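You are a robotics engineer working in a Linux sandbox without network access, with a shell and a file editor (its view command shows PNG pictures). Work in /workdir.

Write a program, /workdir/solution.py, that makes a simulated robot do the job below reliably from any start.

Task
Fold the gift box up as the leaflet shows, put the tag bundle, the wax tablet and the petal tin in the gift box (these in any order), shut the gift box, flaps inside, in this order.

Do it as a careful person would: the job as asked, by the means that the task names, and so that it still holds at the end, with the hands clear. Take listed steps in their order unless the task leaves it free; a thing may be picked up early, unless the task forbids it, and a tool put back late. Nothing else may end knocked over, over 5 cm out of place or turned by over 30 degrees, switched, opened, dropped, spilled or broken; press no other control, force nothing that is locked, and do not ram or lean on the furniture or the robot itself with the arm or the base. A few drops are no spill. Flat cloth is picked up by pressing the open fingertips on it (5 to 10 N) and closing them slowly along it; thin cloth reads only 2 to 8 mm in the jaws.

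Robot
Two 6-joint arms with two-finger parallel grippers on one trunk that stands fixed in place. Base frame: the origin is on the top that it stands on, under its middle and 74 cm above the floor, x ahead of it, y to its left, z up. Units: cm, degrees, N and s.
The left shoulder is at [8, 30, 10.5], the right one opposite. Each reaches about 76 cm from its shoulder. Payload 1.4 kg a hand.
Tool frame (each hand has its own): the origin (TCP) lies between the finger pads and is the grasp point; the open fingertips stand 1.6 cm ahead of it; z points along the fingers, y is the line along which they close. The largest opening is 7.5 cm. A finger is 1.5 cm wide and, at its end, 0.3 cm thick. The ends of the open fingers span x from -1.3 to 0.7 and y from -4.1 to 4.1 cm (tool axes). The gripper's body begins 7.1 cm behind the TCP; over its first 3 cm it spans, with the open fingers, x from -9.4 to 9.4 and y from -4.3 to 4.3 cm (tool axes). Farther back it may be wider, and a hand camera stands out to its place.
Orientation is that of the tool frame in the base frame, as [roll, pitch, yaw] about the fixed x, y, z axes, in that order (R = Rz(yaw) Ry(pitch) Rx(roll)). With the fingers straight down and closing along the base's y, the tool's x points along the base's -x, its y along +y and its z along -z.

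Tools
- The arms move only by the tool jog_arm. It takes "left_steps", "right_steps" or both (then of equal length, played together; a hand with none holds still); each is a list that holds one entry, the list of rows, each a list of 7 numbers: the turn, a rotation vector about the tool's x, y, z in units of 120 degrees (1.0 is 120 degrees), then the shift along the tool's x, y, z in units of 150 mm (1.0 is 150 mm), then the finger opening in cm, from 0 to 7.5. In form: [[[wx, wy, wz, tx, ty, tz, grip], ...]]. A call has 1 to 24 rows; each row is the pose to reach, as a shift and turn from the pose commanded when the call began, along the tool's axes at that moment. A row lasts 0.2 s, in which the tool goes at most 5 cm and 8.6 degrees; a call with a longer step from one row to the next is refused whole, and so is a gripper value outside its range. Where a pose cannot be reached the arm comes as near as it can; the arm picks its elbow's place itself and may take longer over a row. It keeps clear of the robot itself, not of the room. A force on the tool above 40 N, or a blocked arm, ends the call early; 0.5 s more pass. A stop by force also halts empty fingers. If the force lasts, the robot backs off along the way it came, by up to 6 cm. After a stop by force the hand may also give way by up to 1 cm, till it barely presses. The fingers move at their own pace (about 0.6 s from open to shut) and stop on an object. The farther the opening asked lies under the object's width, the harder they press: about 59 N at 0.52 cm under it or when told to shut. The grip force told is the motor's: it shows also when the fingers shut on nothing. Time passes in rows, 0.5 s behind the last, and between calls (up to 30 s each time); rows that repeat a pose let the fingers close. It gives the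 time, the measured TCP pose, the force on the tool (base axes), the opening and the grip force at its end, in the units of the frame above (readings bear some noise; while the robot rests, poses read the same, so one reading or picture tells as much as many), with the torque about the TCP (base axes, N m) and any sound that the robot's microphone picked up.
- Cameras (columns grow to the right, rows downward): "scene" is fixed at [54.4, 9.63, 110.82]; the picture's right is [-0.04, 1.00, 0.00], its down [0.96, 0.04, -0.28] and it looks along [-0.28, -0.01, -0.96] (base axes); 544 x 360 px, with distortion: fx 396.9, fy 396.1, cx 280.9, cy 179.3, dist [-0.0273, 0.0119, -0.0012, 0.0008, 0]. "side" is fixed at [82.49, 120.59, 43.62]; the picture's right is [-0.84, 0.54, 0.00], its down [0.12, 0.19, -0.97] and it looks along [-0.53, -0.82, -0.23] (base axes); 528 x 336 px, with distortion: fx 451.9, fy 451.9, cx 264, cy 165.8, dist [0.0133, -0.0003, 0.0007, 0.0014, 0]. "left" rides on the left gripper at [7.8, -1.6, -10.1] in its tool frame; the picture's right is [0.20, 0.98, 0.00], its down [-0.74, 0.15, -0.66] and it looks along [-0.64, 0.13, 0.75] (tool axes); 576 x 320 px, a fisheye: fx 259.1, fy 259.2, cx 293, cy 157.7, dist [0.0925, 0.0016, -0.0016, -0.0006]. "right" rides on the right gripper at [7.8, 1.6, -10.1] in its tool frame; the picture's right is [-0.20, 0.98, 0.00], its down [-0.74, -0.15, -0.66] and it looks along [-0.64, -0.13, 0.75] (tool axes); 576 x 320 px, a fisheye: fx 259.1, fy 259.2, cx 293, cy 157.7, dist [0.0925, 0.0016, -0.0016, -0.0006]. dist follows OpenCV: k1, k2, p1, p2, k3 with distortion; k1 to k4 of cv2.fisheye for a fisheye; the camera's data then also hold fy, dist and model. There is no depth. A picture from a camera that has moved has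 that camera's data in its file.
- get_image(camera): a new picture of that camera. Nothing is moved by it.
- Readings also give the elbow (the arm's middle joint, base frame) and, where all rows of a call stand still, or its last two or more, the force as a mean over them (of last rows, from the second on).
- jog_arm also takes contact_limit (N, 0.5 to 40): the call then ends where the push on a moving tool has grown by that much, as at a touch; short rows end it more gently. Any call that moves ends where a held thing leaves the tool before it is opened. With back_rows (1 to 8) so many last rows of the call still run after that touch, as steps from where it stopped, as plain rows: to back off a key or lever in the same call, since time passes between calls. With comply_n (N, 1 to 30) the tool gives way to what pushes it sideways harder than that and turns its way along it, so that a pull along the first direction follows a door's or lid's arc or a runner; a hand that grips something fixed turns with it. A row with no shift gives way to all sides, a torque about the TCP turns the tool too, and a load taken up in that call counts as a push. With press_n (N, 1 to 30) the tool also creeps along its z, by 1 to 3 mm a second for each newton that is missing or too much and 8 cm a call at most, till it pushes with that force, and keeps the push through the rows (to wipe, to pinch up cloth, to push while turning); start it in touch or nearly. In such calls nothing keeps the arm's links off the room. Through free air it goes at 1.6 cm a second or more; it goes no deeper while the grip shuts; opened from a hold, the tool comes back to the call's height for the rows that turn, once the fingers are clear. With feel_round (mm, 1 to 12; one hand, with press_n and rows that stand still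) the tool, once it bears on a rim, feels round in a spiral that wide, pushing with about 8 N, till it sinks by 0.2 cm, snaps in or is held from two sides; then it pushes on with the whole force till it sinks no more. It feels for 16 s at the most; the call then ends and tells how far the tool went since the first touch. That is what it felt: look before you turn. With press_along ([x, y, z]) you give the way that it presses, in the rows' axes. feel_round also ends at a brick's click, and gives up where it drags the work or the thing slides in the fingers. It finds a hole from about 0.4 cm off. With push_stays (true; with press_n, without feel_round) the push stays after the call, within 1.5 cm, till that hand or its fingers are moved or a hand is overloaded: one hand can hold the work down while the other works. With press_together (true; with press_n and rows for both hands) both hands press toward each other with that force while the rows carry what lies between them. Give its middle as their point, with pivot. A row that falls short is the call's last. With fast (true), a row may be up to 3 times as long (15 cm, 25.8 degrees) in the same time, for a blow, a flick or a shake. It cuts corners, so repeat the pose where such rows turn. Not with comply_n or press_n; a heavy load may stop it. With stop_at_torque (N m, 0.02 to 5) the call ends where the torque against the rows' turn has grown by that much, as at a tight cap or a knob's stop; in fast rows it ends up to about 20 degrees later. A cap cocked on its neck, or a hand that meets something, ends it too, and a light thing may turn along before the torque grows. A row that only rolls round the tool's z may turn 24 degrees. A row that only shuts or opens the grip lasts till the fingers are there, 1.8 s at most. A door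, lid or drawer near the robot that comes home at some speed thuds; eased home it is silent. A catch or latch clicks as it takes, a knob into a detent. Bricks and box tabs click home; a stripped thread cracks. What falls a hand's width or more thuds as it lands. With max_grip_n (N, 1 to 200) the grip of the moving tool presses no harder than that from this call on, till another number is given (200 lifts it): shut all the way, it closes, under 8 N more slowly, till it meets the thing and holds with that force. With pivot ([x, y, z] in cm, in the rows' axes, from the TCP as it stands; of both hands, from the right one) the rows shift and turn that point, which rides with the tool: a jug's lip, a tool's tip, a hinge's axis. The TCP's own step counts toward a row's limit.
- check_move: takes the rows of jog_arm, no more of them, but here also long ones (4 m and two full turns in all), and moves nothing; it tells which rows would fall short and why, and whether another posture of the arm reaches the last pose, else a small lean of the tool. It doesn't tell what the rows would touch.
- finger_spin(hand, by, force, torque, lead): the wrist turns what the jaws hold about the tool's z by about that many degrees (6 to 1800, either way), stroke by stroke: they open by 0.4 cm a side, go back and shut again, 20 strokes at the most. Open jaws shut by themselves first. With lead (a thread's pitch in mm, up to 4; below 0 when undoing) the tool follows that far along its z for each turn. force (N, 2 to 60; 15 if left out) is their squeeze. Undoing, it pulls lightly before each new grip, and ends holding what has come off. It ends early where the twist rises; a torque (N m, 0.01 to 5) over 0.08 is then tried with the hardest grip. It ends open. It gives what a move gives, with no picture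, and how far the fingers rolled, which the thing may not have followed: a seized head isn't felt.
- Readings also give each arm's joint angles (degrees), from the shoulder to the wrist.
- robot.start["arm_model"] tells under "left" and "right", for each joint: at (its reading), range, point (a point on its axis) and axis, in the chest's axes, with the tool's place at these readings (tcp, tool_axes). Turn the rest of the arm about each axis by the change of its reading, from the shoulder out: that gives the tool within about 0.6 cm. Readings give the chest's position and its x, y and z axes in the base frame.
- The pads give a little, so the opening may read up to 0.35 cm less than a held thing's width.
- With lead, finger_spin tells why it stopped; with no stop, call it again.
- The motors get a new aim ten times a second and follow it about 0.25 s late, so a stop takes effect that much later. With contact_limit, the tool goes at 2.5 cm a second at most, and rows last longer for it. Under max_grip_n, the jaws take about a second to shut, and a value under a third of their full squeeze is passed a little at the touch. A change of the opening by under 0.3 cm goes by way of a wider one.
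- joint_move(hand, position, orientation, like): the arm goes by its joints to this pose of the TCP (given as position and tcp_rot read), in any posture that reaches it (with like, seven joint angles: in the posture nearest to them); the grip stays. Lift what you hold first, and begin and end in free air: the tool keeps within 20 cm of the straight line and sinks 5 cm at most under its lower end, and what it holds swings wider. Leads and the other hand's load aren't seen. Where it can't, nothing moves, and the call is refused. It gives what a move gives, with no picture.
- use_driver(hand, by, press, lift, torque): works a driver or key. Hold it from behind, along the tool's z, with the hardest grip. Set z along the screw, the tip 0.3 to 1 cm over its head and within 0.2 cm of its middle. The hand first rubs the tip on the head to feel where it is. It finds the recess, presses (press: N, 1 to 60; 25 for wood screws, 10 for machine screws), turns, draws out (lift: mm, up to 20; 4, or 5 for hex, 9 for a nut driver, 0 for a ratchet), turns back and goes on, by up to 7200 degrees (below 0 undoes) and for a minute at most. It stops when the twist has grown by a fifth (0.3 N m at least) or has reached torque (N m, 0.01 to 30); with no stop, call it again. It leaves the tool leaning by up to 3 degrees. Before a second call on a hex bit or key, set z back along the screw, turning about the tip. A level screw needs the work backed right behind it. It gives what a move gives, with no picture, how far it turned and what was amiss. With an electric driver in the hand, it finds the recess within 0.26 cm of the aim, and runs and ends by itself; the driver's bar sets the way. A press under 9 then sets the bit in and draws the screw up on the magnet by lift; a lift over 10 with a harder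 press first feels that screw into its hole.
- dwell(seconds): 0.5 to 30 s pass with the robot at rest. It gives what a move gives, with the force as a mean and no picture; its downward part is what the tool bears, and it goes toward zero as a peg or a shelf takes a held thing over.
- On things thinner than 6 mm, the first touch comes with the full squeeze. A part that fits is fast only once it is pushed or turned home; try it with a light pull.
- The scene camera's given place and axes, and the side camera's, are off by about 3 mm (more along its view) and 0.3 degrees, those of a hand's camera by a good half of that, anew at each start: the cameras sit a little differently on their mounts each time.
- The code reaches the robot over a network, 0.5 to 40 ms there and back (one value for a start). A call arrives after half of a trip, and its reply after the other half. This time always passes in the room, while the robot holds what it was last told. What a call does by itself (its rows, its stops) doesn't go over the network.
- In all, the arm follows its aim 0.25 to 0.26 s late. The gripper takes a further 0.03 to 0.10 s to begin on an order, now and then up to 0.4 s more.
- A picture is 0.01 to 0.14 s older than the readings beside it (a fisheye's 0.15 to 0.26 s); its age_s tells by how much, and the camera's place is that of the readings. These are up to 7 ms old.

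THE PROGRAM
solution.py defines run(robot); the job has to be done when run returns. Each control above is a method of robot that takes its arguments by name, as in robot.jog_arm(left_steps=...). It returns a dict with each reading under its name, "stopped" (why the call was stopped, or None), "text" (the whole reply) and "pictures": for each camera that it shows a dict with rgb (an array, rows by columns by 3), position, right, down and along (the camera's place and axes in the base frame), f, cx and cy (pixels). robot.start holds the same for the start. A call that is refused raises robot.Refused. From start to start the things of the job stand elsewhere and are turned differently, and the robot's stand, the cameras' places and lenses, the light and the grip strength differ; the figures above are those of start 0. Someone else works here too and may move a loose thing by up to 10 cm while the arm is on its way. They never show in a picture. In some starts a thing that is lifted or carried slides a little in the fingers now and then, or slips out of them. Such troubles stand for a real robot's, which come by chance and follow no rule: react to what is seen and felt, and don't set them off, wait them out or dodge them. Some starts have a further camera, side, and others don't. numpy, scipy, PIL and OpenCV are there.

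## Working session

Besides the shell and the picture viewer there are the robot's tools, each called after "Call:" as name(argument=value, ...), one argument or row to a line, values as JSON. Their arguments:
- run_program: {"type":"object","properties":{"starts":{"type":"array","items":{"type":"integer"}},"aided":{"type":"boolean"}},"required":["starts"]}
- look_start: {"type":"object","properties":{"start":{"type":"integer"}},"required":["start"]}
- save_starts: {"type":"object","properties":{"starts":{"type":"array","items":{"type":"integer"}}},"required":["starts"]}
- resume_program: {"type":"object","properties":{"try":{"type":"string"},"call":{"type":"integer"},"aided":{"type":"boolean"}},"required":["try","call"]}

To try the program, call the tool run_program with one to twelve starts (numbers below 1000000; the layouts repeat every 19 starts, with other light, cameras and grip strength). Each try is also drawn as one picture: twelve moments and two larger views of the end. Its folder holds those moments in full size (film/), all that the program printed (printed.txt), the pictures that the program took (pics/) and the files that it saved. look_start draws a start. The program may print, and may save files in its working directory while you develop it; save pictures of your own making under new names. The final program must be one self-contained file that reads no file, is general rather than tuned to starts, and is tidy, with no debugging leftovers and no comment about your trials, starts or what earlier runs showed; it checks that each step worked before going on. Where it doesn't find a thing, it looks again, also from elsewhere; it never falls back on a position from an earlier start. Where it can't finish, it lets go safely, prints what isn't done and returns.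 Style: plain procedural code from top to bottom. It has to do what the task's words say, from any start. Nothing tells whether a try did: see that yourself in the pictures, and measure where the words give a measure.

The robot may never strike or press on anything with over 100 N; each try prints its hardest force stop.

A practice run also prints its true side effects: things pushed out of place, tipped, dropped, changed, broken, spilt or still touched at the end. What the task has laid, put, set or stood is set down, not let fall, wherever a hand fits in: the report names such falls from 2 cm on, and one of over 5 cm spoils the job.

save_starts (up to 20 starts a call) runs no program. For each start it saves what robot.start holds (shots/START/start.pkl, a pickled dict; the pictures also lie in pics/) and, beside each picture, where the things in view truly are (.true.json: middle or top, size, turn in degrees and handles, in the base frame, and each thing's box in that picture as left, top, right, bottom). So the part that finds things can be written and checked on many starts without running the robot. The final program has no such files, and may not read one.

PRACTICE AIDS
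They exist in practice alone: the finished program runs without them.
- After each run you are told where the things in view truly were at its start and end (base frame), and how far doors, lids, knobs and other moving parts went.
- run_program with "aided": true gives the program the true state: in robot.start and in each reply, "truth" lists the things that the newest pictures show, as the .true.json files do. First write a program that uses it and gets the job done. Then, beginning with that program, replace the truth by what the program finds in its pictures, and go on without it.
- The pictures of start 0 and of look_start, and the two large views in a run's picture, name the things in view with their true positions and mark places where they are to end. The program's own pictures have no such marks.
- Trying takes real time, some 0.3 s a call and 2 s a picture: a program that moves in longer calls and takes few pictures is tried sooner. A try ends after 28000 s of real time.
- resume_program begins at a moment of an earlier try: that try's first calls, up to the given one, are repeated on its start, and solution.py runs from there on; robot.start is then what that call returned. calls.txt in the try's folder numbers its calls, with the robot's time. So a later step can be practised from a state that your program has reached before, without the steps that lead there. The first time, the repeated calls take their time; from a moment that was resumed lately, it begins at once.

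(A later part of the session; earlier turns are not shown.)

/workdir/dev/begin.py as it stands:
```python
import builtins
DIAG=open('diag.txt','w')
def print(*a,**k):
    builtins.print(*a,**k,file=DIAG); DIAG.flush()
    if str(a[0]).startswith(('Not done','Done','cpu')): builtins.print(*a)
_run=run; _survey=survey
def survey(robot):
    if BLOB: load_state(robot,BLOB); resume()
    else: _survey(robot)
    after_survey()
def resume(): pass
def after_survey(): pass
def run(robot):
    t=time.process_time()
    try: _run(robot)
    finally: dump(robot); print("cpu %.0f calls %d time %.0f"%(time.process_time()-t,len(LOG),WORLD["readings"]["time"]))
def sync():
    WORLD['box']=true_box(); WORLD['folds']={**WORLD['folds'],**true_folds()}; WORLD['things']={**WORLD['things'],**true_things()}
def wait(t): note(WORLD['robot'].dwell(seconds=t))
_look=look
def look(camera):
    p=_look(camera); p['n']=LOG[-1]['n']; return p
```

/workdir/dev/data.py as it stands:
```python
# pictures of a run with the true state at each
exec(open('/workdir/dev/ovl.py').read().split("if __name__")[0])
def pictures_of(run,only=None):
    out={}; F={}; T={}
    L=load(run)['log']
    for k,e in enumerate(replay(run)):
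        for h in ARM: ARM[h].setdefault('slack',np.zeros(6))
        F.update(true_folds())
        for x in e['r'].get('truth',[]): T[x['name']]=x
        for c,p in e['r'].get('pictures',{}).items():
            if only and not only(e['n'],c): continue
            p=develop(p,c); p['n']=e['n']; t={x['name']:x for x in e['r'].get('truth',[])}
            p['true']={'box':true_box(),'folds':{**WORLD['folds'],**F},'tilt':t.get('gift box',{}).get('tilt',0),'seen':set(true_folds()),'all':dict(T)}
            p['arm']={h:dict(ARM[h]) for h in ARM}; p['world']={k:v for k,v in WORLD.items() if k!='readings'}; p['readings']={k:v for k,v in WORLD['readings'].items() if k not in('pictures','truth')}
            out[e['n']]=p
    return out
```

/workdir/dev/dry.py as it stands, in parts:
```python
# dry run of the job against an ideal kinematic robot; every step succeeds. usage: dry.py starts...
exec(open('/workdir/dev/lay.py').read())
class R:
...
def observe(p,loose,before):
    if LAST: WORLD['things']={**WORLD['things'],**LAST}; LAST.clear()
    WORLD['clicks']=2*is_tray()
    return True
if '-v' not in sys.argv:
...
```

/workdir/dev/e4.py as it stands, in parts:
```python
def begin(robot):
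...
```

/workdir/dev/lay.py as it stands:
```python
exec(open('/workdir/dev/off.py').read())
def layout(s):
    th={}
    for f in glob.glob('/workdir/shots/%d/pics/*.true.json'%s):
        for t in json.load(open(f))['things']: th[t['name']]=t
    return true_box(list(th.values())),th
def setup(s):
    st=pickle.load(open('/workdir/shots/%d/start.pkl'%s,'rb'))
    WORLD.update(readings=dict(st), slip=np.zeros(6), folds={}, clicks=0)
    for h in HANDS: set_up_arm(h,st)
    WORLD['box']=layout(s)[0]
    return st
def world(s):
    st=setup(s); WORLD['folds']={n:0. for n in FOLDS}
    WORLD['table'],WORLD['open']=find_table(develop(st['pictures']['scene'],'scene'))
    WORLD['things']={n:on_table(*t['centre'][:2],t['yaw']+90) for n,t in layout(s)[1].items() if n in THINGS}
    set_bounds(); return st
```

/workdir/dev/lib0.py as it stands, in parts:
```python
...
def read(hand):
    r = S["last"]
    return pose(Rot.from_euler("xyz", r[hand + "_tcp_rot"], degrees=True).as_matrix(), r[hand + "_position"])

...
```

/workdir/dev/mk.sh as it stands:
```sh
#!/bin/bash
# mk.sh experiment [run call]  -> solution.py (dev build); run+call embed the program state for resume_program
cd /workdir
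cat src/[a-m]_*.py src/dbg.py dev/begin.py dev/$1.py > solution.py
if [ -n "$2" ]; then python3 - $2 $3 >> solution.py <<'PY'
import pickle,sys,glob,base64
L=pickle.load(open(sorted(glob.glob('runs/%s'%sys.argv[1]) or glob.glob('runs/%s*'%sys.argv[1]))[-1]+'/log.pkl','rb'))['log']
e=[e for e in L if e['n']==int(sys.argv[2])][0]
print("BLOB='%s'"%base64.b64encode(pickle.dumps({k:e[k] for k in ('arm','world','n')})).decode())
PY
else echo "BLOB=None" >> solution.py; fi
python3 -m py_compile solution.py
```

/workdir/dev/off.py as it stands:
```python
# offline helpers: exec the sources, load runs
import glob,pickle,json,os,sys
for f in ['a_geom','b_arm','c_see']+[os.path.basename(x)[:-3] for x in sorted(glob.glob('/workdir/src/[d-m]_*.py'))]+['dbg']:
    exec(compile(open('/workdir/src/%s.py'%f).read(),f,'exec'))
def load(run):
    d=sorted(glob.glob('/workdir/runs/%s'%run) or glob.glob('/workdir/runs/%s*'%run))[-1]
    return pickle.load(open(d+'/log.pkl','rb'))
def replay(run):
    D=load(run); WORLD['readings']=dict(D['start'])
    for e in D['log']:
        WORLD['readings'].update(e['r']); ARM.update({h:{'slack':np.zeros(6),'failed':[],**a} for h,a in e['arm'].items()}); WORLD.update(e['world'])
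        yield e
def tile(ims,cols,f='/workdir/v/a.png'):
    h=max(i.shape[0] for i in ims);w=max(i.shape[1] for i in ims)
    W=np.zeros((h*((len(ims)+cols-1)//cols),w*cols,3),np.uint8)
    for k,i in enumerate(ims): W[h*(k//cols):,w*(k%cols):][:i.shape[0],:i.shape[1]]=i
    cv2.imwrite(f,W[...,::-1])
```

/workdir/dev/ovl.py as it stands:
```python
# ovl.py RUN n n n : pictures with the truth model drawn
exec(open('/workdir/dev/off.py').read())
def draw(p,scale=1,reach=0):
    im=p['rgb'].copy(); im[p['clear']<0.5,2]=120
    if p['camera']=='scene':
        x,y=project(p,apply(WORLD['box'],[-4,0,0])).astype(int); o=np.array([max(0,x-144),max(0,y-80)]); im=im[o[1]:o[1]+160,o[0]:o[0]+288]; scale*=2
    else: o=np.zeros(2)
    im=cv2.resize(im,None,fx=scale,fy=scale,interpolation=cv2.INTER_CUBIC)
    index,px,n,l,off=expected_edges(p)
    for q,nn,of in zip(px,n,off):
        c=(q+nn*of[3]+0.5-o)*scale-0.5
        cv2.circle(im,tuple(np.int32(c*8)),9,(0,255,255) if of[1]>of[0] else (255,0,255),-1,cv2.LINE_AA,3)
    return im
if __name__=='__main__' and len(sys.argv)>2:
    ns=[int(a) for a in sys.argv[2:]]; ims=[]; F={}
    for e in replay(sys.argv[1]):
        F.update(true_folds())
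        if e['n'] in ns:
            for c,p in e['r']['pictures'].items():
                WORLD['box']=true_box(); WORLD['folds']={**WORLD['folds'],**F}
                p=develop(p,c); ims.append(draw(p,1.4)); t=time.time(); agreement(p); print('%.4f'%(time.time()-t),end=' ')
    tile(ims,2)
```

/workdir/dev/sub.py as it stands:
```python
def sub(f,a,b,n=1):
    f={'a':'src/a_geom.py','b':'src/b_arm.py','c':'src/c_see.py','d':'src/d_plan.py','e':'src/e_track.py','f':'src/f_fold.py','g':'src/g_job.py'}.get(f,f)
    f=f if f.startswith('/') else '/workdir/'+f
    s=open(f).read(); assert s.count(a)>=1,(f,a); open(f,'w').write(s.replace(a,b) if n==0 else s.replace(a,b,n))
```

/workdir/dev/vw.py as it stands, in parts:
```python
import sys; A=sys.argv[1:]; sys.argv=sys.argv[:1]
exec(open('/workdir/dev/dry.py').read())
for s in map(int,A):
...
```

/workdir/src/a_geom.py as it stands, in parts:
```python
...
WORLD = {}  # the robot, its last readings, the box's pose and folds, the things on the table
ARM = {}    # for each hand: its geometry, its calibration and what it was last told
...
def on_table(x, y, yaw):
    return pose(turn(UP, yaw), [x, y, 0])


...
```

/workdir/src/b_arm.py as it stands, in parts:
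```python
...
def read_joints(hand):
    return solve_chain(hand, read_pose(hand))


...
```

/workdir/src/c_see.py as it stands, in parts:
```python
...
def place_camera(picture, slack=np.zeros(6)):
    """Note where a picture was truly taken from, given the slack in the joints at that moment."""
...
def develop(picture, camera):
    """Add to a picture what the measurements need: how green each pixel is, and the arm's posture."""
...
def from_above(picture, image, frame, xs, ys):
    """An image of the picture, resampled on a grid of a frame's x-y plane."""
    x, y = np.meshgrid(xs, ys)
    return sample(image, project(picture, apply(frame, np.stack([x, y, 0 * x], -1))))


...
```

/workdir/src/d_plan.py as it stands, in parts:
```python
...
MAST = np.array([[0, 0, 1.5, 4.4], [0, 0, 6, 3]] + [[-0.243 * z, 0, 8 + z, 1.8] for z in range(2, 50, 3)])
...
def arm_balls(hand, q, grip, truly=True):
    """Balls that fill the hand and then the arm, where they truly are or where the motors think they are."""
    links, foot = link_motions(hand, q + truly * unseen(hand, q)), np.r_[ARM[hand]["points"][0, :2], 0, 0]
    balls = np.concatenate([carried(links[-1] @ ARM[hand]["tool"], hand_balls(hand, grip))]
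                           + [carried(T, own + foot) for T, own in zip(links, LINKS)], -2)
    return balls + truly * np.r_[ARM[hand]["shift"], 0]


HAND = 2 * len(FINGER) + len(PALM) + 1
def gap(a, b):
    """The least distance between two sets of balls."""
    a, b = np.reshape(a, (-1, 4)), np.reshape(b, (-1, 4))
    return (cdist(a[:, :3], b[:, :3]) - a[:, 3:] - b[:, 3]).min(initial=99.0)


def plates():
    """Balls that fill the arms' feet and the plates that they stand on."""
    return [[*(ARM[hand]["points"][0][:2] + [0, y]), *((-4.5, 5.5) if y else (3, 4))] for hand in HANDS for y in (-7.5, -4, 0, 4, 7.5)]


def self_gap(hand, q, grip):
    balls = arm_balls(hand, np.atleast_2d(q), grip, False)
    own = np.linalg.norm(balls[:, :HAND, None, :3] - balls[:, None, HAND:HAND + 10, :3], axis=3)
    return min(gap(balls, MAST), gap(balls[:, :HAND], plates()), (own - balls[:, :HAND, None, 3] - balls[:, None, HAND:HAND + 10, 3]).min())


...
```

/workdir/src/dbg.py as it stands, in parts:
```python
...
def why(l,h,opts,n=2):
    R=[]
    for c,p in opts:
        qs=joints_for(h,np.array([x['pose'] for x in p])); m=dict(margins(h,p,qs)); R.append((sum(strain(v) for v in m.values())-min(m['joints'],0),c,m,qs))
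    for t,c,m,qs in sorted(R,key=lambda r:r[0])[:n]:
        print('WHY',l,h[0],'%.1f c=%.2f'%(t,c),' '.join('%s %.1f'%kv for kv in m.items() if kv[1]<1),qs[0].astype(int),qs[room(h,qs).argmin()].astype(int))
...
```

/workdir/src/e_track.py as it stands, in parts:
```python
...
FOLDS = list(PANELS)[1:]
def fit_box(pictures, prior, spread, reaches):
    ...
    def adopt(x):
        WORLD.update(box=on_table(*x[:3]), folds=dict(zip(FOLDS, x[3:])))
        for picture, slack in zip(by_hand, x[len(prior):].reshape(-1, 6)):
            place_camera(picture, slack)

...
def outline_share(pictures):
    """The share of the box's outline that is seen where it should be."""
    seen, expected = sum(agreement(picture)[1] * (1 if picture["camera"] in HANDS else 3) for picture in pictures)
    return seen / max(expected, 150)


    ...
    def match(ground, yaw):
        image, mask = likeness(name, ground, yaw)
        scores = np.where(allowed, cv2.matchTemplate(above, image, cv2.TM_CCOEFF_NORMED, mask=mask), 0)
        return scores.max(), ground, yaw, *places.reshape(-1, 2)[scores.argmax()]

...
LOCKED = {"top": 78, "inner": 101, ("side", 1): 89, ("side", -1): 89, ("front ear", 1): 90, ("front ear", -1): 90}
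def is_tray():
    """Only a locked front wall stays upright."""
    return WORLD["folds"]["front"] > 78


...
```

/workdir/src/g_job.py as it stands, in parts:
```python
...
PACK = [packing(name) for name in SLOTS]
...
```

Call:
run_program(
  starts=[7,0,2,5],
  aided=true,
)

```text
start 7: the program crashed; ended at 231 s after 80 calls; force stops 0; side effects: none; picture: runs/047_start7/film.png
truly, at the start (base frame, cm): gift box middle [20.1, -8.2, 0.2], turned 94.0 degrees; tag bundle middle [2.4, -47.6, 0.8], turned 89.0 degrees; gift box inside top [19.9, -8.2, 0.3], turned 94.0 degrees; wax tablet middle [18.2, -39.2, 0.8], turned -31.0 degrees; petal tin middle [16.9, 18.8, 0.9], turned 73.0 degrees; gift box left front ear middle [29.5, -18.8, 0.2], turned to -0.0 degrees (shut 90.0, open 0.0); gift box left side middle [20.8, -19.4, 0.2], turned to 0.0 degrees (shut 90.0, open 0.0); gift box inner wall middle [33.4, -7.2, 0.2], turned to -0.0 degrees (shut 90.0, open 0.0); gift box wall top middle [30.9, -7.4, 0.2], turned to -0.0 degrees (shut 90.0, open 0.0); gift box front wall middle [28.5, -7.6, 0.2], turned to -0.0 degrees (shut 90.0, open 0.0); gift box right front ear middle [27.9, 3.7, 0.2], turned to -0.0 degrees (shut 90.0, open 0.0); gift box left back ear middle [12.5, -20.0, 0.2], turned to 0.0 degrees (shut 90.0, open 0.0); gift box right side middle [19.3, 3.1, 0.2], turned to 0.0 degrees (shut 90.0, open 0.0); gift box back wall middle [11.7, -8.7, 0.2], turned to -0.0 degrees (shut 90.0, open 0.0); gift box left lid wing middle [4.2, -19.6, 0.2], turned to 0.0 degrees (shut 90.0, open 0.0); gift box right back ear middle [10.9, 2.5, 0.2], turned to 0.0 degrees (shut 90.0, open 0.0)
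truly, at the end (base frame, cm): gift box middle [29.2, 1.8, 0.2], turned 95.0 degrees; tag bundle middle [2.4, -47.6, 0.8], turned 89.0 degrees; gift box inside top [29.0, 1.8, 0.3], turned 95.0 degrees; wax tablet middle [18.2, -39.2, 0.8], turned -31.0 degrees; petal tin middle [16.9, 18.8, 0.9], turned 73.0 degrees; gift box right front ear middle [36.8, 13.8, 0.2], turned to 0.0 degrees (shut 90.0, open 0.0); gift box right side middle [28.2, 13.1, 0.2], turned to 0.0 degrees (shut 90.0, open 0.0); gift box left front ear middle [38.8, -8.7, 0.2], turned to 0.0 degrees (shut 90.0, open 0.0); gift box left side middle [30.2, -9.4, 0.2], turned to 0.2 degrees (shut 90.0, open 0.0); gift box right back ear middle [19.8, 12.3, 0.2], turned to 0.5 degrees (shut 90.0, open 0.0); gift box inner wall middle [42.5, 3.0, 0.1], turned to -0.0 degrees (shut 90.0, open 0.0); gift box wall top middle [40.0, 2.8, 0.1], turned to -0.0 degrees (shut 90.0, open 0.0); gift box left back ear middle [21.8, -10.2, 0.2], turned to 0.2 degrees (shut 90.0, open 0.0); gift box front wall middle [37.6, 2.6, 0.1], turned to -0.2 degrees (shut 90.0, open 0.0); gift box left lid wing middle [13.5, -9.9, 0.2], turned to 0.0 degrees (shut 90.0, open 0.0); gift box right lid wing middle [11.7, 10.6, 0.2], turned to 0.0 degrees (shut 90.0, open 0.0)
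truly, parts that move: gift box left front ear turns from 90 (shut) to 0 (open) degrees: -0 at the start, -0 to -0 on the way, 0 at the end; gift box left side turns from 90 (shut) to 0 (open) degrees: 0 at the start, 0 to 0.2 on the way, 0.2 at the end; gift box inner wall turns from 90 (shut) to 0 (open) degrees: -0 at the start, -0 to -0 on the way, -0 at the end; gift box wall top turns from 90 (shut) to 0 (open) degrees: -0 at the start, -0 to -0 on the way, -0 at the end; gift box front wall turns from 90 (shut) to 0 (open) degrees: -0 at the start, -0.2 to -0 on the way, -0.2 at the end; gift box right front ear turns from 90 (shut) to 0 (open) degrees: -0 at the start, -0 to -0 on the way, 0 at the end; gift box left back ear turns from 90 (shut) to 0 (open) degrees: 0 at the start, 0 to 0.2 on the way, 0.2 at the end; gift box right side turns from 90 (shut) to 0 (open) degrees: 0 at the start, 0 to 0.1 on the way, 0 at the end
cpu 166 calls 80 time 230
Traceback (most recent call last):
  File "solution.py", line 1935, in run
    try: _run(robot)
         ~~~~^^^^^^^
  File "solution.py", line 1824, in run
    make(TRAY, stands_at_edge)
    ~~~~^^^^^^^^^^^^^^^^^^^^^^
  File "solution.py", line 1783, in make
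    or stands and relocate(stands, [steps[k] for k in due]) or choosy):
                  ~~~~~~~~^^^^^^^^^^^^^^^^^^^^^^^^^^^^^^^^^
  File "solution.py", line 1633, in relocate
    cost, goal = cheapest((rehearse(box, steps), box) for box in stands())
                 ~~~~~~~~^^^^^^^^^^^^^^^^^^^^^^^^^^^^^^^^^^^^^^^^^^^^^^^^^
  File "solution.py", line 907, in cheapest
    for count, plan in enumerate(plans):
                       ~~~~~~~~~^^^^^^^
  File "solution.py", line 1633, in <genexpr>
    cost, goal = cheapest((rehearse(box, steps), box) for box in stands())
                           ~~~~~~~~^^^^^^^^^^^^
  File "solution.py", line 1621, in rehearse
    cost = plan(step)[0]
           ~~~~^^^^^^
  File "solution.py", line 1602, in plan
    return cheapest(choose(options) for options in step["ways"]())
  File "solution.py", line 907, in cheapest
    for count, plan in enumerate(plans):
                       ~~~~~~~~~^^^^^^^
  File "solution.py", line 1602, in <genexpr>
    return cheapest(choose(options) for options in step["ways"]())
                    ~~~~~~^^^^^^^^^
  File "solution.py", line 892, in choose
    lists.append([(cost, path, both_ways(hand, path)) for cost, path in shortlist(hand, options[hand], count)])
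                                                                        ~~~~~~~~~^^^^^^^^^^^^^^^^^^^^^^^^^^^^
  File "solution.py", line 861, in shortlist
    options = [(cost + sum(more for more, T in marks if len(path) > 1 and is_near(T, path[0])), path) for cost, path in options]
                                                                                                                        ^^^^^^^
  File "solution.py", line 1197, in holding
    flat = ["floor"] + ["back", "lid"] * (WORLD["folds"]["back"] < 10)
                       ~~~~~~~~~~~~~~~~^~~~~~~~~~~~~~~~~~~~~~~~~~~~~~~
TypeError: can't multiply sequence by non-int of type 'numpy.bool'

start 0: the program crashed; ended at 246 s after 102 calls; force stops 0; side effects: none; picture: runs/047_start0/film.png
truly, at the start (base frame, cm): gift box middle [18.3, 0.5, 0.2], turned 89.0 degrees; tag bundle middle [12.6, -19.4, 0.8], turned -97.0 degrees; gift box inside top [18.2, 0.5, 0.3], turned 89.0 degrees; wax tablet middle [27.2, -32.1, 0.8], turned 33.0 degrees; petal tin middle [31.2, 24.4, 0.9], turned -63.0 degrees; gift box right front ear middle [27.2, 11.7, 0.2], turned to -0.0 degrees (shut 90.0, open 0.0); gift box left front ear middle [26.8, -10.9, 0.2], turned to -0.0 degrees (shut 90.0, open 0.0); gift box right side middle [18.5, 11.8, 0.2], turned to 0.0 degrees (shut 90.0, open 0.0); gift box left side middle [18.1, -10.8, 0.2], turned to 0.0 degrees (shut 90.0, open 0.0); gift box inner wall middle [31.7, 0.3, 0.2], turned to 0.0 degrees (shut 90.0, open 0.0); gift box wall top middle [29.2, 0.3, 0.2], turned to -0.0 degrees (shut 90.0, open 0.0); gift box front wall middle [26.8, 0.4, 0.2], turned to -0.0 degrees (shut 90.0, open 0.0); gift box right back ear middle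 [10.2, 12.0, 0.2], turned to 0.0 degrees (shut 90.0, open 0.0); gift box left back ear middle [9.8, -10.6, 0.2], turned to 0.0 degrees (shut 90.0, open 0.0); gift box back wall middle [9.9, 0.7, 0.2], turned to -0.0 degrees (shut 90.0, open 0.0); gift box right lid wing middle [1.9, 11.1, 0.2], turned to 0.0 degrees (shut 90.0, open 0.0)
truly, at the end (base frame, cm): gift box middle [34.6, 1.2, 0.2], turned 88.0 degrees; tag bundle middle [12.6, -19.4, 0.8], turned -97.0 degrees; gift box inside top [34.4, 1.2, 0.3], turned 88.0 degrees; wax tablet middle [27.2, -32.1, 0.8], turned 33.0 degrees; petal tin middle [31.2, 24.4, 0.9], turned -63.0 degrees; gift box right front ear middle [43.5, 12.2, 0.2], turned to -0.0 degrees (shut 90.0, open 0.0); gift box right side middle [34.9, 12.5, 0.2], turned to 0.3 degrees (shut 90.0, open 0.0); gift box left front ear middle [42.9, -10.4, 0.2], turned to -0.0 degrees (shut 90.0, open 0.0); gift box left side middle [34.2, -10.1, 0.2], turned to 0.2 degrees (shut 90.0, open 0.0); gift box right back ear middle [26.5, 12.7, 0.2], turned to 0.2 degrees (shut 90.0, open 0.0); gift box left back ear middle [25.9, -9.9, 0.2], turned to 0.2 degrees (shut 90.0, open 0.0); gift box right lid wing middle [18.3, 11.9, 0.2], turned to 0.0 degrees (shut 90.0, open 0.0); gift box front wall middle [43.0, 0.9, 0.1], turned to -0.2 degrees (shut 90.0, open 0.0); gift box wall top middle [45.5, 0.9, 0.1], turned to -0.0 degrees (shut 90.0, open 0.0); gift box inner wall middle [47.9, 0.8, 0.1], turned to -0.0 degrees (shut 90.0, open 0.0); gift box left lid wing middle [17.7, -8.6, 0.2], turned to 0.0 degrees (shut 90.0, open 0.0)
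truly, parts that move: gift box right front ear turns from 90 (shut) to 0 (open) degrees: -0 at the start, -0 to -0 on the way, -0 at the end; gift box left front ear turns from 90 (shut) to 0 (open) degrees: -0 at the start, -0 to -0 on the way, -0 at the end; gift box right side turns from 90 (shut) to 0 (open) degrees: 0 at the start, 0 to 0.3 on the way, 0.3 at the end; gift box left side turns from 90 (shut) to 0 (open) degrees: 0 at the start, 0 to 0.2 on the way, 0.2 at the end; gift box inner wall turns from 90 (shut) to 0 (open) degrees: 0 at the start, 0 to 0 on the way, -0 at the end; gift box wall top turns from 90 (shut) to 0 (open) degrees: -0 at the start, -0 to -0 on the way, -0 at the end; gift box front wall turns from 90 (shut) to 0 (open) degrees: -0 at the start, -0.4 to -0 on the way, -0.2 at the end; gift box right back ear turns from 90 (shut) to 0 (open) degrees: 0 at the start, 0 to 0.2 on the way, 0.2 at the end
cpu 70 calls 102 time 246
Traceback (most recent call last):
  File "solution.py", line 1935, in run
    try: _run(robot)
         ~~~~^^^^^^^
  File "solution.py", line 1824, in run
    make(TRAY, stands_at_edge)
    ~~~~^^^^^^^^^^^^^^^^^^^^^^
  File "solution.py", line 1782, in make
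    if tries[due[0]] > 5 or not (attempt(step, step["handy"] if choosy else IMPOSSIBLE)
                                 ~~~~~~~^^^^^^^^^^^^^^^^^^^^^^^^^^^^^^^^^^^^^^^^^^^^^^^
  File "solution.py", line 1755, in attempt
    paths = approach(step, limit)
  File "solution.py", line 1738, in approach
    cost, paths = plan(step)
                  ~~~~^^^^^^
  File "solution.py", line 1602, in plan
    return cheapest(choose(options) for options in step["ways"]())
  File "solution.py", line 907, in cheapest
    for count, plan in enumerate(plans):
                       ~~~~~~~~~^^^^^^^
  File "solution.py", line 1602, in <genexpr>
    return cheapest(choose(options) for options in step["ways"]())
                    ~~~~~~^^^^^^^^^
  File "solution.py", line 892, in choose
    lists.append([(cost, path, both_ways(hand, path)) for cost, path in shortlist(hand, options[hand], count)])
                                                                        ~~~~~~~~~^^^^^^^^^^^^^^^^^^^^^^^^^^^^
  File "solution.py", line 861, in shortlist
    options = [(cost + sum(more for more, T in marks if len(path) > 1 and is_near(T, path[0])), path) for cost, path in options]
                                                                                                                        ^^^^^^^
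  File "solution.py", line 1197, in holding
    flat = ["floor"] + ["back", "lid"] * (WORLD["folds"]["back"] < 10)
                       ~~~~~~~~~~~~~~~~^~~~~~~~~~~~~~~~~~~~~~~~~~~~~~~
TypeError: can't multiply sequence by non-int of type 'numpy.bool'

start 2: the program crashed; ended at 168 s after 67 calls; force stops 0; side effects: none; picture: runs/047_start2/film.png
truly, at the start (base frame, cm): gift box middle [16.7, 13.4, 0.2], turned 93.0 degrees; tag bundle middle [22.4, -10.7, 0.8], turned -106.0 degrees; gift box inside top [16.6, 13.4, 0.3], turned 93.0 degrees; wax tablet middle [0.9, -9.8, 0.8], turned -106.0 degrees; petal tin middle [17.5, 41.4, 0.9], turned -114.0 degrees; gift box right front ear middle [24.8, 25.1, 0.2], turned to -0.0 degrees (shut 90.0, open 0.0); gift box inner wall middle [30.1, 14.0, 0.2], turned to -0.0 degrees (shut 90.0, open 0.0); gift box wall top middle [27.6, 13.9, 0.2], turned to -0.0 degrees (shut 90.0, open 0.0); gift box front wall middle [25.2, 13.8, 0.2], turned to -0.0 degrees (shut 90.0, open 0.0); gift box right side middle [16.2, 24.7, 0.2], turned to 0.0 degrees (shut 90.0, open 0.0); gift box left front ear middle [25.9, 2.5, 0.2], turned to -0.0 degrees (shut 90.0, open 0.0); gift box right back ear middle [7.9, 24.3, 0.2], turned to 0.0 degrees (shut 90.0, open 0.0); gift box left side middle [17.3, 2.1, 0.2], turned to 0.0 degrees (shut 90.0, open 0.0); gift box back wall middle [8.3, 13.0, 0.2], turned to -0.0 degrees (shut 90.0, open 0.0); gift box right lid wing middle [-0.3, 22.9, 0.2], turned to 0.0 degrees (shut 90.0, open 0.0); gift box left back ear middle [8.9, 1.7, 0.2], turned to 0.0 degrees (shut 90.0, open 0.0)
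truly, at the end (base frame, cm): gift box middle [28.9, 4.3, 0.2], turned 93.0 degrees; tag bundle middle [23.4, -25.3, 0.8], turned -76.0 degrees; gift box inside top [28.7, 4.3, 0.3], turned 93.0 degrees; wax tablet middle [0.9, -9.8, 0.8], turned -106.0 degrees; petal tin middle [17.5, 41.4, 0.9], turned -114.0 degrees; gift box right front ear middle [36.9, 16.0, 0.2], turned to 0.1 degrees (shut 90.0, open 0.0); gift box right side middle [28.3, 15.6, 0.2], turned to 0.2 degrees (shut 90.0, open 0.0); gift box left front ear middle [38.1, -6.5, 0.2], turned to -0.0 degrees (shut 90.0, open 0.0); gift box inner wall middle [42.2, 5.0, 0.1], turned to -0.0 degrees (shut 90.0, open 0.0); gift box wall top middle [39.8, 4.9, 0.1], turned to -0.0 degrees (shut 90.0, open 0.0); gift box front wall middle [37.3, 4.7, 0.1], turned to -0.2 degrees (shut 90.0, open 0.0); gift box right back ear middle [20.0, 15.1, 0.2], turned to 0.2 degrees (shut 90.0, open 0.0); gift box left side middle [29.5, -7.0, 0.2], turned to 0.2 degrees (shut 90.0, open 0.0); gift box left back ear middle [21.1, -7.4, 0.2], turned to 0.3 degrees (shut 90.0, open 0.0); gift box back wall middle [20.5, 3.8, 0.2], turned to 0.0 degrees (shut 90.0, open 0.0); gift box right lid wing middle [11.8, 13.7, 0.2], turned to 0.0 degrees (shut 90.0, open 0.0)
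truly, parts that move: gift box right front ear turns from 90 (shut) to 0 (open) degrees: -0 at the start, -0 to 0.1 on the way, 0.1 at the end; gift box inner wall turns from 90 (shut) to 0 (open) degrees: -0 at the start, -0 to -0 on the way, -0 at the end; gift box wall top turns from 90 (shut) to 0 (open) degrees: -0 at the start, -0 to -0 on the way, -0 at the end; gift box front wall turns from 90 (shut) to 0 (open) degrees: -0 at the start, -0.3 to -0 on the way, -0.2 at the end; gift box right side turns from 90 (shut) to 0 (open) degrees: 0 at the start, 0 to 0.2 on the way, 0.2 at the end; gift box left front ear turns from 90 (shut) to 0 (open) degrees: -0 at the start, -0 to -0 on the way, -0 at the end; gift box right back ear turns from 90 (shut) to 0 (open) degrees: 0 at the start, 0 to 0.2 on the way, 0.2 at the end; gift box left side turns from 90 (shut) to 0 (open) degrees: 0 at the start, 0 to 0.2 on the way, 0.2 at the end
cpu 102 calls 67 time 168
Traceback (most recent call last):
  File "solution.py", line 1935, in run
    try: _run(robot)
         ~~~~^^^^^^^
  File "solution.py", line 1824, in run
    make(TRAY, stands_at_edge)
    ~~~~^^^^^^^^^^^^^^^^^^^^^^
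  File "solution.py", line 1782, in make
    if tries[due[0]] > 5 or not (attempt(step, step["handy"] if choosy else IMPOSSIBLE)
                                 ~~~~~~~^^^^^^^^^^^^^^^^^^^^^^^^^^^^^^^^^^^^^^^^^^^^^^^
  File "solution.py", line 1755, in attempt
    paths = approach(step, limit)
  File "solution.py", line 1738, in approach
    cost, paths = plan(step)
                  ~~~~^^^^^^
  File "solution.py", line 1602, in plan
    return cheapest(choose(options) for options in step["ways"]())
  File "solution.py", line 907, in cheapest
    for count, plan in enumerate(plans):
                       ~~~~~~~~~^^^^^^^
  File "solution.py", line 1602, in <genexpr>
    return cheapest(choose(options) for options in step["ways"]())
                    ~~~~~~^^^^^^^^^
  File "solution.py", line 892, in choose
    lists.append([(cost, path, both_ways(hand, path)) for cost, path in shortlist(hand, options[hand], count)])
                                                                        ~~~~~~~~~^^^^^^^^^^^^^^^^^^^^^^^^^^^^
  File "solution.py", line 861, in shortlist
    options = [(cost + sum(more for more, T in marks if len(path) > 1 and is_near(T, path[0])), path) for cost, path in options]
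                                                                                                                        ^^^^^^^
  File "solution.py", line 1197, in holding
    flat = ["floor"] + ["back", "lid"] * (WORLD["folds"]["back"] < 10)
                       ~~~~~~~~~~~~~~~~^~~~~~~~~~~~~~~~~~~~~~~~~~~~~~~
TypeError: can't multiply sequence by non-int of type 'numpy.bool'

start 5: the program crashed; ended at 163 s after 65 calls; force stops 0; side effects: none; picture: runs/047_start5/film.png
truly, at the start (base frame, cm): gift box middle [18.8, 7.8, 0.2], turned 93.0 degrees; tag bundle middle [0.9, -14.5, 0.8], turned -157.0 degrees; gift box inside top [18.6, 7.8, 0.3], turned 93.0 degrees; wax tablet middle [25.7, -12.2, 0.8], turned 90.0 degrees; petal tin middle [24.8, 28.4, 0.9], turned 87.0 degrees; gift box right front ear middle [26.9, 19.4, 0.2], turned to -0.0 degrees (shut 90.0, open 0.0); gift box inner wall middle [32.1, 8.3, 0.2], turned to -0.0 degrees (shut 90.0, open 0.0); gift box wall top middle [29.7, 8.2, 0.2], turned to -0.0 degrees (shut 90.0, open 0.0); gift box right side middle [18.3, 19.1, 0.2], turned to 0.0 degrees (shut 90.0, open 0.0); gift box front wall middle [27.2, 8.1, 0.2], turned to -0.0 degrees (shut 90.0, open 0.0); gift box left front ear middle [27.9, -3.1, 0.2], turned to -0.0 degrees (shut 90.0, open 0.0); gift box right back ear middle [9.9, 18.7, 0.2], turned to 0.0 degrees (shut 90.0, open 0.0); gift box left side middle [19.3, -3.5, 0.2], turned to 0.0 degrees (shut 90.0, open 0.0); gift box back wall middle [10.3, 7.4, 0.2], turned to -0.0 degrees (shut 90.0, open 0.0); gift box left back ear middle [10.9, -3.9, 0.2], turned to 0.0 degrees (shut 90.0, open 0.0); gift box right lid wing middle [1.7, 17.3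, 0.2], turned to 0.0 degrees (shut 90.0, open 0.0)
truly, at the end (base frame, cm): gift box middle [26.9, 0.9, 0.2], turned 88.0 degrees; tag bundle middle [0.9, -14.5, 0.8], turned -157.0 degrees; gift box inside top [26.7, 0.9, 0.3], turned 88.0 degrees; wax tablet middle [24.2, -30.1, 0.8], turned 90.0 degrees; petal tin middle [24.8, 28.4, 0.9], turned 87.0 degrees; gift box right front ear middle [35.9, 11.9, 0.2], turned to 0.0 degrees (shut 90.0, open 0.0); gift box left front ear middle [35.2, -10.7, 0.2], turned to 0.3 degrees (shut 90.0, open 0.0); gift box right side middle [27.2, 12.2, 0.2], turned to 0.3 degrees (shut 90.0, open 0.0); gift box left side middle [26.6, -10.4, 0.2], turned to -0.0 degrees (shut 90.0, open 0.0); gift box right back ear middle [18.9, 12.4, 0.2], turned to 0.3 degrees (shut 90.0, open 0.0); gift box inner wall middle [40.3, 0.5, 0.1], turned to -0.0 degrees (shut 90.0, open 0.0); gift box wall top middle [37.8, 0.6, 0.1], turned to -0.0 degrees (shut 90.0, open 0.0); gift box front wall middle [35.3, 0.6, 0.1], turned to -0.2 degrees (shut 90.0, open 0.0); gift box left back ear middle [18.2, -10.1, 0.2], turned to 1.3 degrees (shut 90.0, open 0.0); gift box right lid wing middle [10.6, 11.7, 0.2], turned to 0.0 degrees (shut 90.0, open 0.0); gift box back wall middle [18.5, 1.1, 0.2], turned to 0.0 degrees (shut 90.0, open 0.0)
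truly, parts that move: gift box right front ear turns from 90 (shut) to 0 (open) degrees: -0 at the start, -0 to -0 on the way, 0 at the end; gift box inner wall turns from 90 (shut) to 0 (open) degrees: -0 at the start, -0 to -0 on the way, -0 at the end; gift box wall top turns from 90 (shut) to 0 (open) degrees: -0 at the start, -0 to -0 on the way, -0 at the end; gift box right side turns from 90 (shut) to 0 (open) degrees: 0 at the start, 0 to 0.3 on the way, 0.3 at the end; gift box front wall turns from 90 (shut) to 0 (open) degrees: -0 at the start, -0.2 to -0 on the way, -0.2 at the end; gift box left front ear turns from 90 (shut) to 0 (open) degrees: -0 at the start, -0 to 0.3 on the way, 0.3 at the end; gift box right back ear turns from 90 (shut) to 0 (open) degrees: 0 at the start, 0 to 0.3 on the way, 0.3 at the end; gift box left side turns from 90 (shut) to 0 (open) degrees: 0 at the start, 0 to 0.1 on the way, -0 at the end
cpu 116 calls 65 time 163
Traceback (most recent call last):
  File "solution.py", line 1935, in run
    try: _run(robot)
         ~~~~^^^^^^^
  File "solution.py", line 1824, in run
    make(TRAY, stands_at_edge)
    ~~~~^^^^^^^^^^^^^^^^^^^^^^
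  File "solution.py", line 1783, in make
    or stands and relocate(stands, [steps[k] for k in due]) or choosy):
                  ~~~~~~~~^^^^^^^^^^^^^^^^^^^^^^^^^^^^^^^^^
  File "solution.py", line 1633, in relocate
    cost, goal = cheapest((rehearse(box, steps), box) for box in stands())
                 ~~~~~~~~^^^^^^^^^^^^^^^^^^^^^^^^^^^^^^^^^^^^^^^^^^^^^^^^^
  File "solution.py", line 907, in cheapest
    for count, plan in enumerate(plans):
                       ~~~~~~~~~^^^^^^^
  File "solution.py", line 1633, in <genexpr>
    cost, goal = cheapest((rehearse(box, steps), box) for box in stands())
                           ~~~~~~~~^^^^^^^^^^^^
  File "solution.py", line 1621, in rehearse
    cost = plan(step)[0]
           ~~~~^^^^^^
  File "solution.py", line 1602, in plan
    return cheapest(choose(options) for options in step["ways"]())
  File "solution.py", line 907, in cheapest
    for count, plan in enumerate(plans):
                       ~~~~~~~~~^^^^^^^
  File "solution.py", line 1602, in <genexpr>
    return cheapest(choose(options) for options in step["ways"]())
                    ~~~~~~^^^^^^^^^
  File "solution.py", line 892, in choose
    lists.append([(cost, path, both_ways(hand, path)) for cost, path in shortlist(hand, options[hand], count)])
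                                                                        ~~~~~~~~~^^^^^^^^^^^^^^^^^^^^^^^^^^^^
  File "solution.py", line 861, in shortlist
    options = [(cost + sum(more for more, T in marks if len(path) > 1 and is_near(T, path[0])), path) for cost, path in options]
                                                                                                                        ^^^^^^^
  File "solution.py", line 1197, in holding
    flat = ["floor"] + ["back", "lid"] * (WORLD["folds"]["back"] < 10)
                       ~~~~~~~~~~~~~~~~^~~~~~~~~~~~~~~~~~~~~~~~~~~~~~~
TypeError: can't multiply sequence by non-int of type 'numpy.bool'
```

```bash
cd /workdir && export OMP_NUM_THREADS=1 OPENBLAS_NUM_THREADS=1; python3 - <<'EOF'
exec(open('dev/sub.py').read())
sub('e','dict(zip(FOLDS, x[3:]))','dict(zip(FOLDS, x[3:].tolist()))')
sub('f','''["floor"] + ["back", "lid"] * (WORLD["folds"]["back"] < 10)''','''["floor", "back", "lid"] if WORLD["folds"]["back"] < 10 else ["floor"]''')
sub('dev/begin.py','''    try: _run(robot)
''','''    try: _run(robot)
    except Exception as e:
        import traceback; print(traceback.format_exc()); print('Not done: CRASH',repr(e))
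''')
sub('dev/dry.py',"    WORLD['clicks']=2*is_tray()\n","    WORLD['clicks']=2*is_tray(); WORLD['folds']={k:np.float64(v+np.random.normal(0,1.5)*(k in loose)) for k,v in WORLD['folds'].items()}\n")
EOF
cat > dev/sum.sh <<'EOF'
#!/bin/bash
# sum.sh RUNGLOB : compact log; V=1 adds the looks, V=2 all
P="after |FAILED|Not done|Done|short|stopped|leant|Traceback|Error|^cpu|  reach|UNSEEN|left the|heard"
[ "$V" = 1 ] && P="$P| see |share|rehearse|resync"; [ "$V" = 2 ] && P="."
for r in "$@"; do for d in /workdir/runs/${r}*; do echo "== ${d##*/}"; grep -E "$P" $d/diag.txt | awk -v a=${A:-0} -v b=${B:-99999} '{if (match($0,/\[[0-9]+\] /)) n=substr($0,RSTART+1,RLENGTH-3)+0; if(n>=a&&n<=b)print}' | sed -E '/ see /!s/(FE|BE|S)[+-]=(8[0-9]|9[0-9]) ?//g; s/ FW=(8[7-9]|9[01]) WT=[78][0-9] IW=(9|10)[0-9]//; s/move the box within reach/move/; s/after //; s/ the / /g; s/([ (-])0\.([0-9])/\1.\2/g; s/  +/ /g' | cut -c1-${W:-140}; done; done
EOF
V=1 dev/sum.sh 047 | grep -v -E "^\[[0-9]+\] move"; python3 dev/dry.py 7 | tail -3 | cut -c1-300; dev/mk.sh all
```

```text
== 047_start0
 resync left [ .72 -.1 .68 .16 1.83 -.22]
 resync left [-.61 .41 -.51 -1.38 -.92 1.71]
 resync left [ .36 .84 .37 -1.42 .93 -.26]
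 resync left [ .63 -.61 .13 1.29 .13 1.23]
 resync left [-.16 .21 1.01 -.67 1.91 -1.16]
 resync left [-.69 -.52 -.43 -.65 .17 1.89]
 resync left [ .78 -.86 .88 1.68 1.48 .65]
 resync left [ .06 -.94 .4 1.93 -.1 .59]
[87] see tag,wax,pet .98 ERR box(-.05 .09 .2) tag(.1 .2 0) wax(.3 -.2 -3) pet(-.2 -.0 18)
 rehearse [34.1 1.5] -0 [0.1 .1 .7 .6 .2 .4 .1 .8 .9]
[92] see .97 sll(-.1 .2 -.1) slr(.1 -.0 .1) ERR box(-.02 .09 .1)
[102] see box .99 sll(-.2 .2 -.1) slr(.0 -.0 -.1) ERR box(-.10 .12 .1)
cpu 70 calls 102 time 246
== 047_start2
 [13] left hand short: row 13 (row 13: arm would meet robot's body; short by .4 cm and 5.0 degrees)
 resync left [ -1.26 1.34 .98 -2.88 -14.01 16.42]
 [14] left hand short: row 1 (row 1: arm would meet robot's body; short by .7 cm and 7.0 degrees)
 resync left [-.72 -9.21 -4.72 -3.3 -9.27 17.9 ]
[39] see tag,wax,pet .97 ERR box(.04 -.11 .1) tag(.0 .2 -1) wax(.6 .2 1) pet(.1 -.1 -4)
 rehearse [29.1 1.55] 0 [0.1 .1 .2 .5 .2 .4 .1 .8 .7]
 rehearse [29.11 .05] 0 [0.1 .1 .2 .5 .2 .4 0. .8 .7]
 rehearse [29.12 -1.45] 0 [0.1 .1 .2 .5 .2 .6 .1 .8 .7]
 rehearse [29.09 4.05] 0 [0.1 .1 .2 .6 .2 .5 .1 .8 .7]
[42] see tag .97 slr(-.0 .1 .1) ERR box(.06 -.09 .3) tag(-.1 -.1 1)
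[51] see tag .97 slr(-.2 -.0 -.1) ERR box(.05 -.09 .2) tag(-.1 -.3 1)
[57] see .99 sll(.2 .1 -.1) slr(-.1 -.1 -.1) ERR box(.09 -.12 -.1)
[67] see box .98 moved(-.1 .2 3.1) sll(.2 -.0 -.3) slr(-.1 .1 -.1) ERR box(.06 -.04 .4)
cpu 102 calls 67 time 168
== 047_start5
[39] see tag,wax,pet .98 ERR box(.14 -.10 -.1) tag(.4 .2 3) wax(-.1 .1 -2) pet(-.2 .4 -12)
 rehearse [29.17 1.5 ] 0 [0.1 .1 .2 .6 .2 .5 0. .8 .7]
 rehearse [29.17 0. ] 0 [0.1 .1 .2 .6 .2 .5 0. .8 .7]
[42] see wax .97 slr(.0 -.1 .1) ERR box(.12 -.08 -.0) wax(-.1 .1 0)
[51] see wax .97 slr(.1 -.1 -.0) ERR box(.12 -.08 -.1) wax(-.1 .1 -2)
[56] see .98 sll(-.1 .2 .1) slr(.1 -.1 -.0) ERR box(.23 -.08 .0)
[65] see box .98 moved(-2.0 .8 -1.7) sll(-.3 .2 -.5) slr(.2 -.0 -.3) ERR box(.23 -.07 .2)
cpu 116 calls 65 time 163
== 047_start7
 resync right [ .55 .06 .58 -.02 1.83 -.02]
 resync right [ .06 -.56 -.18 2.04 .45 -1.19]
 resync right [ .84 -0. -.37 -.49 -.07 .05]
 resync right [-.23 .97 .41 .77 .63 .81]
 resync left [ .43 .34 .91 -.99 2.41 .53]
 resync right [ 1.22 .58 -.54 -.06 -.21 -1.27]
[42] see tag,wax,pet .96 ERR box(.06 -.19 .2) tag(.1 .9 1) wax(.5 -.0 5) pet(-.2 .3 -4)
 rehearse [29.5 1.5] 0 [0.1 .1 .2 .7 .2 .5 .1 .8 .7]
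 resync left [-.62 .87 -.32 -2.12 -.39 1.2 ]
[71] see .99 sll(.2 .2 -.2) slr(.1 .1 .1) ERR box(.13 -.25 .0) tag(.1 .9 1)
[80] see box .94 moved(-.3 .1 5.5) sll(.1 .4 -.5) slr(.1 .2 -.3) ERR box(.02 -.17 .4) tag(.1 .9 1)
cpu 166 calls 80 time 230
move box withi 0.6r; turn a wing in 2.4l; turn a wing in 2.0l; turn flap in inf;    rehearse [22. -4.] -120 [0.7]
move box withi 0.5r; turn flap in 2.1l; put tag bundle inf; put tag bundle inf; Not done: could not put the tag bundle in.
RESULT 7 75s 242
```

```bash
cd /workdir && grep -h -E "^cal" runs/047_start{0,7}/diag.txt | sed 's/  */ /g; s/0\.\([0-9]\)/.\1/g' | cut -c1-200; V=2 A=42 B=72 dev/sum.sh 047_start7;  export OMP_NUM_THREADS=1 OPENBLAS_NUM_THREADS=1; cat > /tmp/t.py <<'EOF'
exec(open('/workdir/dev/off.py').read())
for e in replay('047_start2'):
    if e['n'] in (11,13,14): q=read_joints('left'); print(e['n'],q,ARM['left']['aim'],self_gap('left',q,7.5),self_gap('left',ARM['left']['aim'],7.5),gap(arm_balls('left',q,7.5,False),MAST),e['r']['left_elbow'],e['r']['left_position'])
EOF
python3 /tmp/t.py
```

```text
cal 15 [.12 .89 .9 1. .99 .97 .99 .96 .98 .99 .98 1. .98 .97 .98] [-.42 .3 .09 -6. .72 .51 -.01 .07 -.6 ] [-.16 .21 .49 .89 -.58 -4.05 .09 -.12 -.16]
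cal 15 [.99 .96 1. .99 .99 .93 .99 .96 .99 .97 .99 .99 .98 .98 .98] [-.18 .39 .09 -5.93 .13 1.68 .19 -.16 -.67] [-.09 .19 .38 1.28 -.94 -4.56 -.07 .08 -.31]
cal 15 [.99 1. .98 .99 .98 .99 .99 .84 .74 .98 .99 1. .98 .96 .97] [ .12 .63 .34 .85 2.62 -6.57 -.08 .06 -.71] [-.2 -.02 .12 -3.05 -.4 1.4 .09 -.04 -.31]
== 047_start7
[42] see tag,wax,pet .96 ERR box(.06 -.19 .2) tag(.1 .9 1) wax(.5 -.0 5) pet(-.2 .3 -4)
PLAN raise a side inf
 rehearse [29.5 1.5] 0 [0.1 .1 .2 .7 .2 .5 .1 .8 .7]
PLAN move .36 | l az-112 dip65 cam68 | r az82 dip80 cam152 | gap 6.7
 resync left [-.62 .87 -.32 -2.12 -.39 1.2 ]
[71] see .99 sll(.2 .2 -.2) slr(.1 .1 .1) ERR box(.13 -.25 .0) tag(.1 .9 1)
[72] 3: box(-.1 .2 -.0) | l tip(-1.2 7.6 .0) d(-.3 .3 -.3) F(1 -1 15) | r tip(-.4 -7.4 .4) d(.4 .4 .1) F(-1 -0 15)
11 [ 46.93 -29.36 133.34  66.66  93.92  72.47] [ 47.32 -29.61 133.14  66.62  94.28  73.27] 4.625834846610579 4.7561009680642075 11.139042393650696 [-1.4, 37.77, 33.63] [15.33, 15.55, 9.26]
13 [ 14.72 -26.14 145.09  66.58  60.05  88.12] [  3.95 -25.63 148.99  66.21  47.48  93.55] 1.6229525171375352 1.313309016331364 15.310120106326247 [-3.13, 32.33, 34.46] [15.19, 15.06, 8.1]
14 [ 14.66 -26.08 145.03  66.63  59.74  88.19] [  3.95 -25.63 148.99  66.21  47.48  93.55] 1.6405559274785952 1.3133090163313685 15.287793636752388 [-3.13, 32.33, 34.46] [15.21, 15.0, 8.18]
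```

```bash
cd /workdir && export OMP_NUM_THREADS=1 OPENBLAS_NUM_THREADS=1; cat > /tmp/t.py <<'EOF'
exec(open('/workdir/dev/lay.py').read())
for e in replay('047_start2'):
    if e['n'] in (13,):
        b=arm_balls('left',read_joints('left'),7.5,False); D=cdist(b[:HAND,:3],b[HAND:HAND+10,:3])-b[:HAND,3:]-b[HAND:HAND+10,3]; i,j=np.unravel_index(D.argmin(),D.shape); print(i,HAND,j,D.min(),b[i],b[HAND+j],gap(b[:HAND],plates()))
for s in (7,10,13):
  world(s); WORLD['folds'].update({**LOCKED,'front':89,'back':45,('back ear',1):82,('back ear',-1):82,('wing',1):82,('wing',-1):82,'flap':60}); WORLD['box']=on_table(22,-4,-40)
  for st in PACK[:2]:
    o=next(st['ways']()); h=next(iter(o)); why(st['label'],h,o[h],2)
EOF
python3 /tmp/t.py; grep -n "get_image" runs/047_start0/calls.txt | head -2; python3 - <<'EOF'
import sys; sys.argv=['x']
exec(open('/workdir/dev/data.py').read())
L=load('047_start0')['log']; P=pictures_of('047_start0',lambda n,c:n<9 or 44<n<52)
ARM.update(L[-1]['arm']); WORLD['box']=L[88]['world']['box']; ims=[]
for p in P.values():
    if p['camera']=='left': place_camera(p); print(p['n'],outline_share([p]),p['age_s'],p['joints']); ims.append(draw(p,0.9))
tile(ims[:4],2)
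EOF
```

```text
14 33 0 1.6229525171375352 [14.09 26.13  9.28  1.2 ] [ 7.93 29.49 10.5   4.3 ] 5.749758891764543
WHY put the tag bundle in r 21.3 c=0.87 walls -2.1 fingers 0.2 [-84 -18 130  72 119  97] [-84 -18 130  72 119  97]
WHY put the tag bundle in r 28.9 c=0.03 walls -2.7 fingers 0.3 [-88 -20 131  69  90 -87] [ 64  20  87  71  89 -75]
WHY put the wax tablet in r 1.3 c=0.03 fingers 0.5 [-51 -23 133  70  90  69] [-51 -23 133  70  90  69]
WHY put the wax tablet in r 1.4 c=0.33 fingers 0.5 [-21 -25 134  71  89 -80] [-21 -25 134  71  89 -80]
WHY put the tag bundle in r 1.3 c=0.70 fingers 0.2 [-80 -17 131  39  76 -24] [ 49  18  90  71  59 -91]
WHY put the tag bundle in r 14.9 c=1.00 fingers -0.5 [-86 -28 144  24  66 -25] [  42   21   90   75   45 -101]
WHY put the wax tablet in r 1.5 c=0.14 itself 0.9 fingers 0.5 [-107  -12  125   66   89   12] [ 51  -4 116  68  89  91]
WHY put the wax tablet in r 1.9 c=0.16 itself 0.9 fingers 0.3 [-107  -12  125   66   89   12] [ 69  -1 113  68  90 -70]
WHY put the tag bundle in r 45.2 c=0.62 joints 0.4 walls -2.9 itself -0.4 fingers 0.4 [-87 -24 132  77 103 112] [-87 -24 132  77 103 112]
WHY put the tag bundle in r 46.3 c=0.58 walls -2.9 itself -0.4 palm 0.9 fingers 0.4 [-91 -28 135  69  75 -71] [ 58  19  87  75 104  98]
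WHY put the wax tablet in r 1.4 c=0.41 fingers 0.4 [-44 -23 132  59  99  36] [ 61  -2 113  72 104 102]
WHY put the wax tablet in r 1.8 c=0.49 itself 0.5 fingers 0.4 [-44 -23 132  59  99  36] [ 59  -4 115  67  75 -80]
6:6 12.7 s get_image
8:8 14.6 s get_image
6 0.5213229751259489 0.228 [  27.8   -52.34  140.38   61.06   55.82 -106.18]
8 0.6842830128561804 0.211 [ 70.76 -33.89 145.88  28.71  92.24 -83.63]
49 0.9905520390678934 0.239 [  42.98  -30.02  118.78   71.44   67.16 -105.73]
51 0.959807783227102 0.213 [ 62.58 -49.89 150.9   36.19  71.82 -91.78]
```

View /workdir/v/a.png

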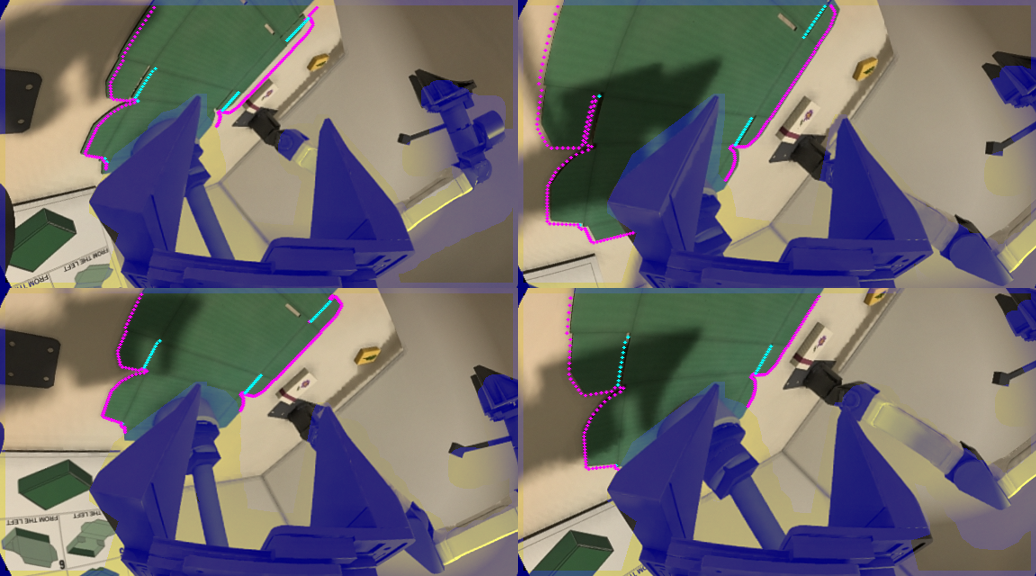

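```bash
cd /workdir && export OMP_NUM_THREADS=1 OPENBLAS_NUM_THREADS=1; cat > /tmp/t.py <<'EOF'
exec(open('/workdir/dev/lay.py').read())
ims=[]
for s in range(19):
    st=world(s); p=develop(st['pictures']['scene'],'scene'); b=WORLD['bounds']
    xs=np.arange(-55,5,1/3); ys=np.arange(b[1]-30,b[1]+22,1/3)
    im=np.ascontiguousarray(from_above(p,p['rgb'],WORLD['table'],xs,ys))
    for k,c in ((90,(255,0,0)),(60,(0,0,255))): im[k,::3]=c
    im[::3,max(0,int((b[0]+55)*3))]=(255,0,0)
    cv2.putText(im,str(s),(3,14),0,0.5,(0,255,0),2); ims.append(im)
tile(ims,5)
EOF
python3 /tmp/t.py
```

```text
(no output)
```

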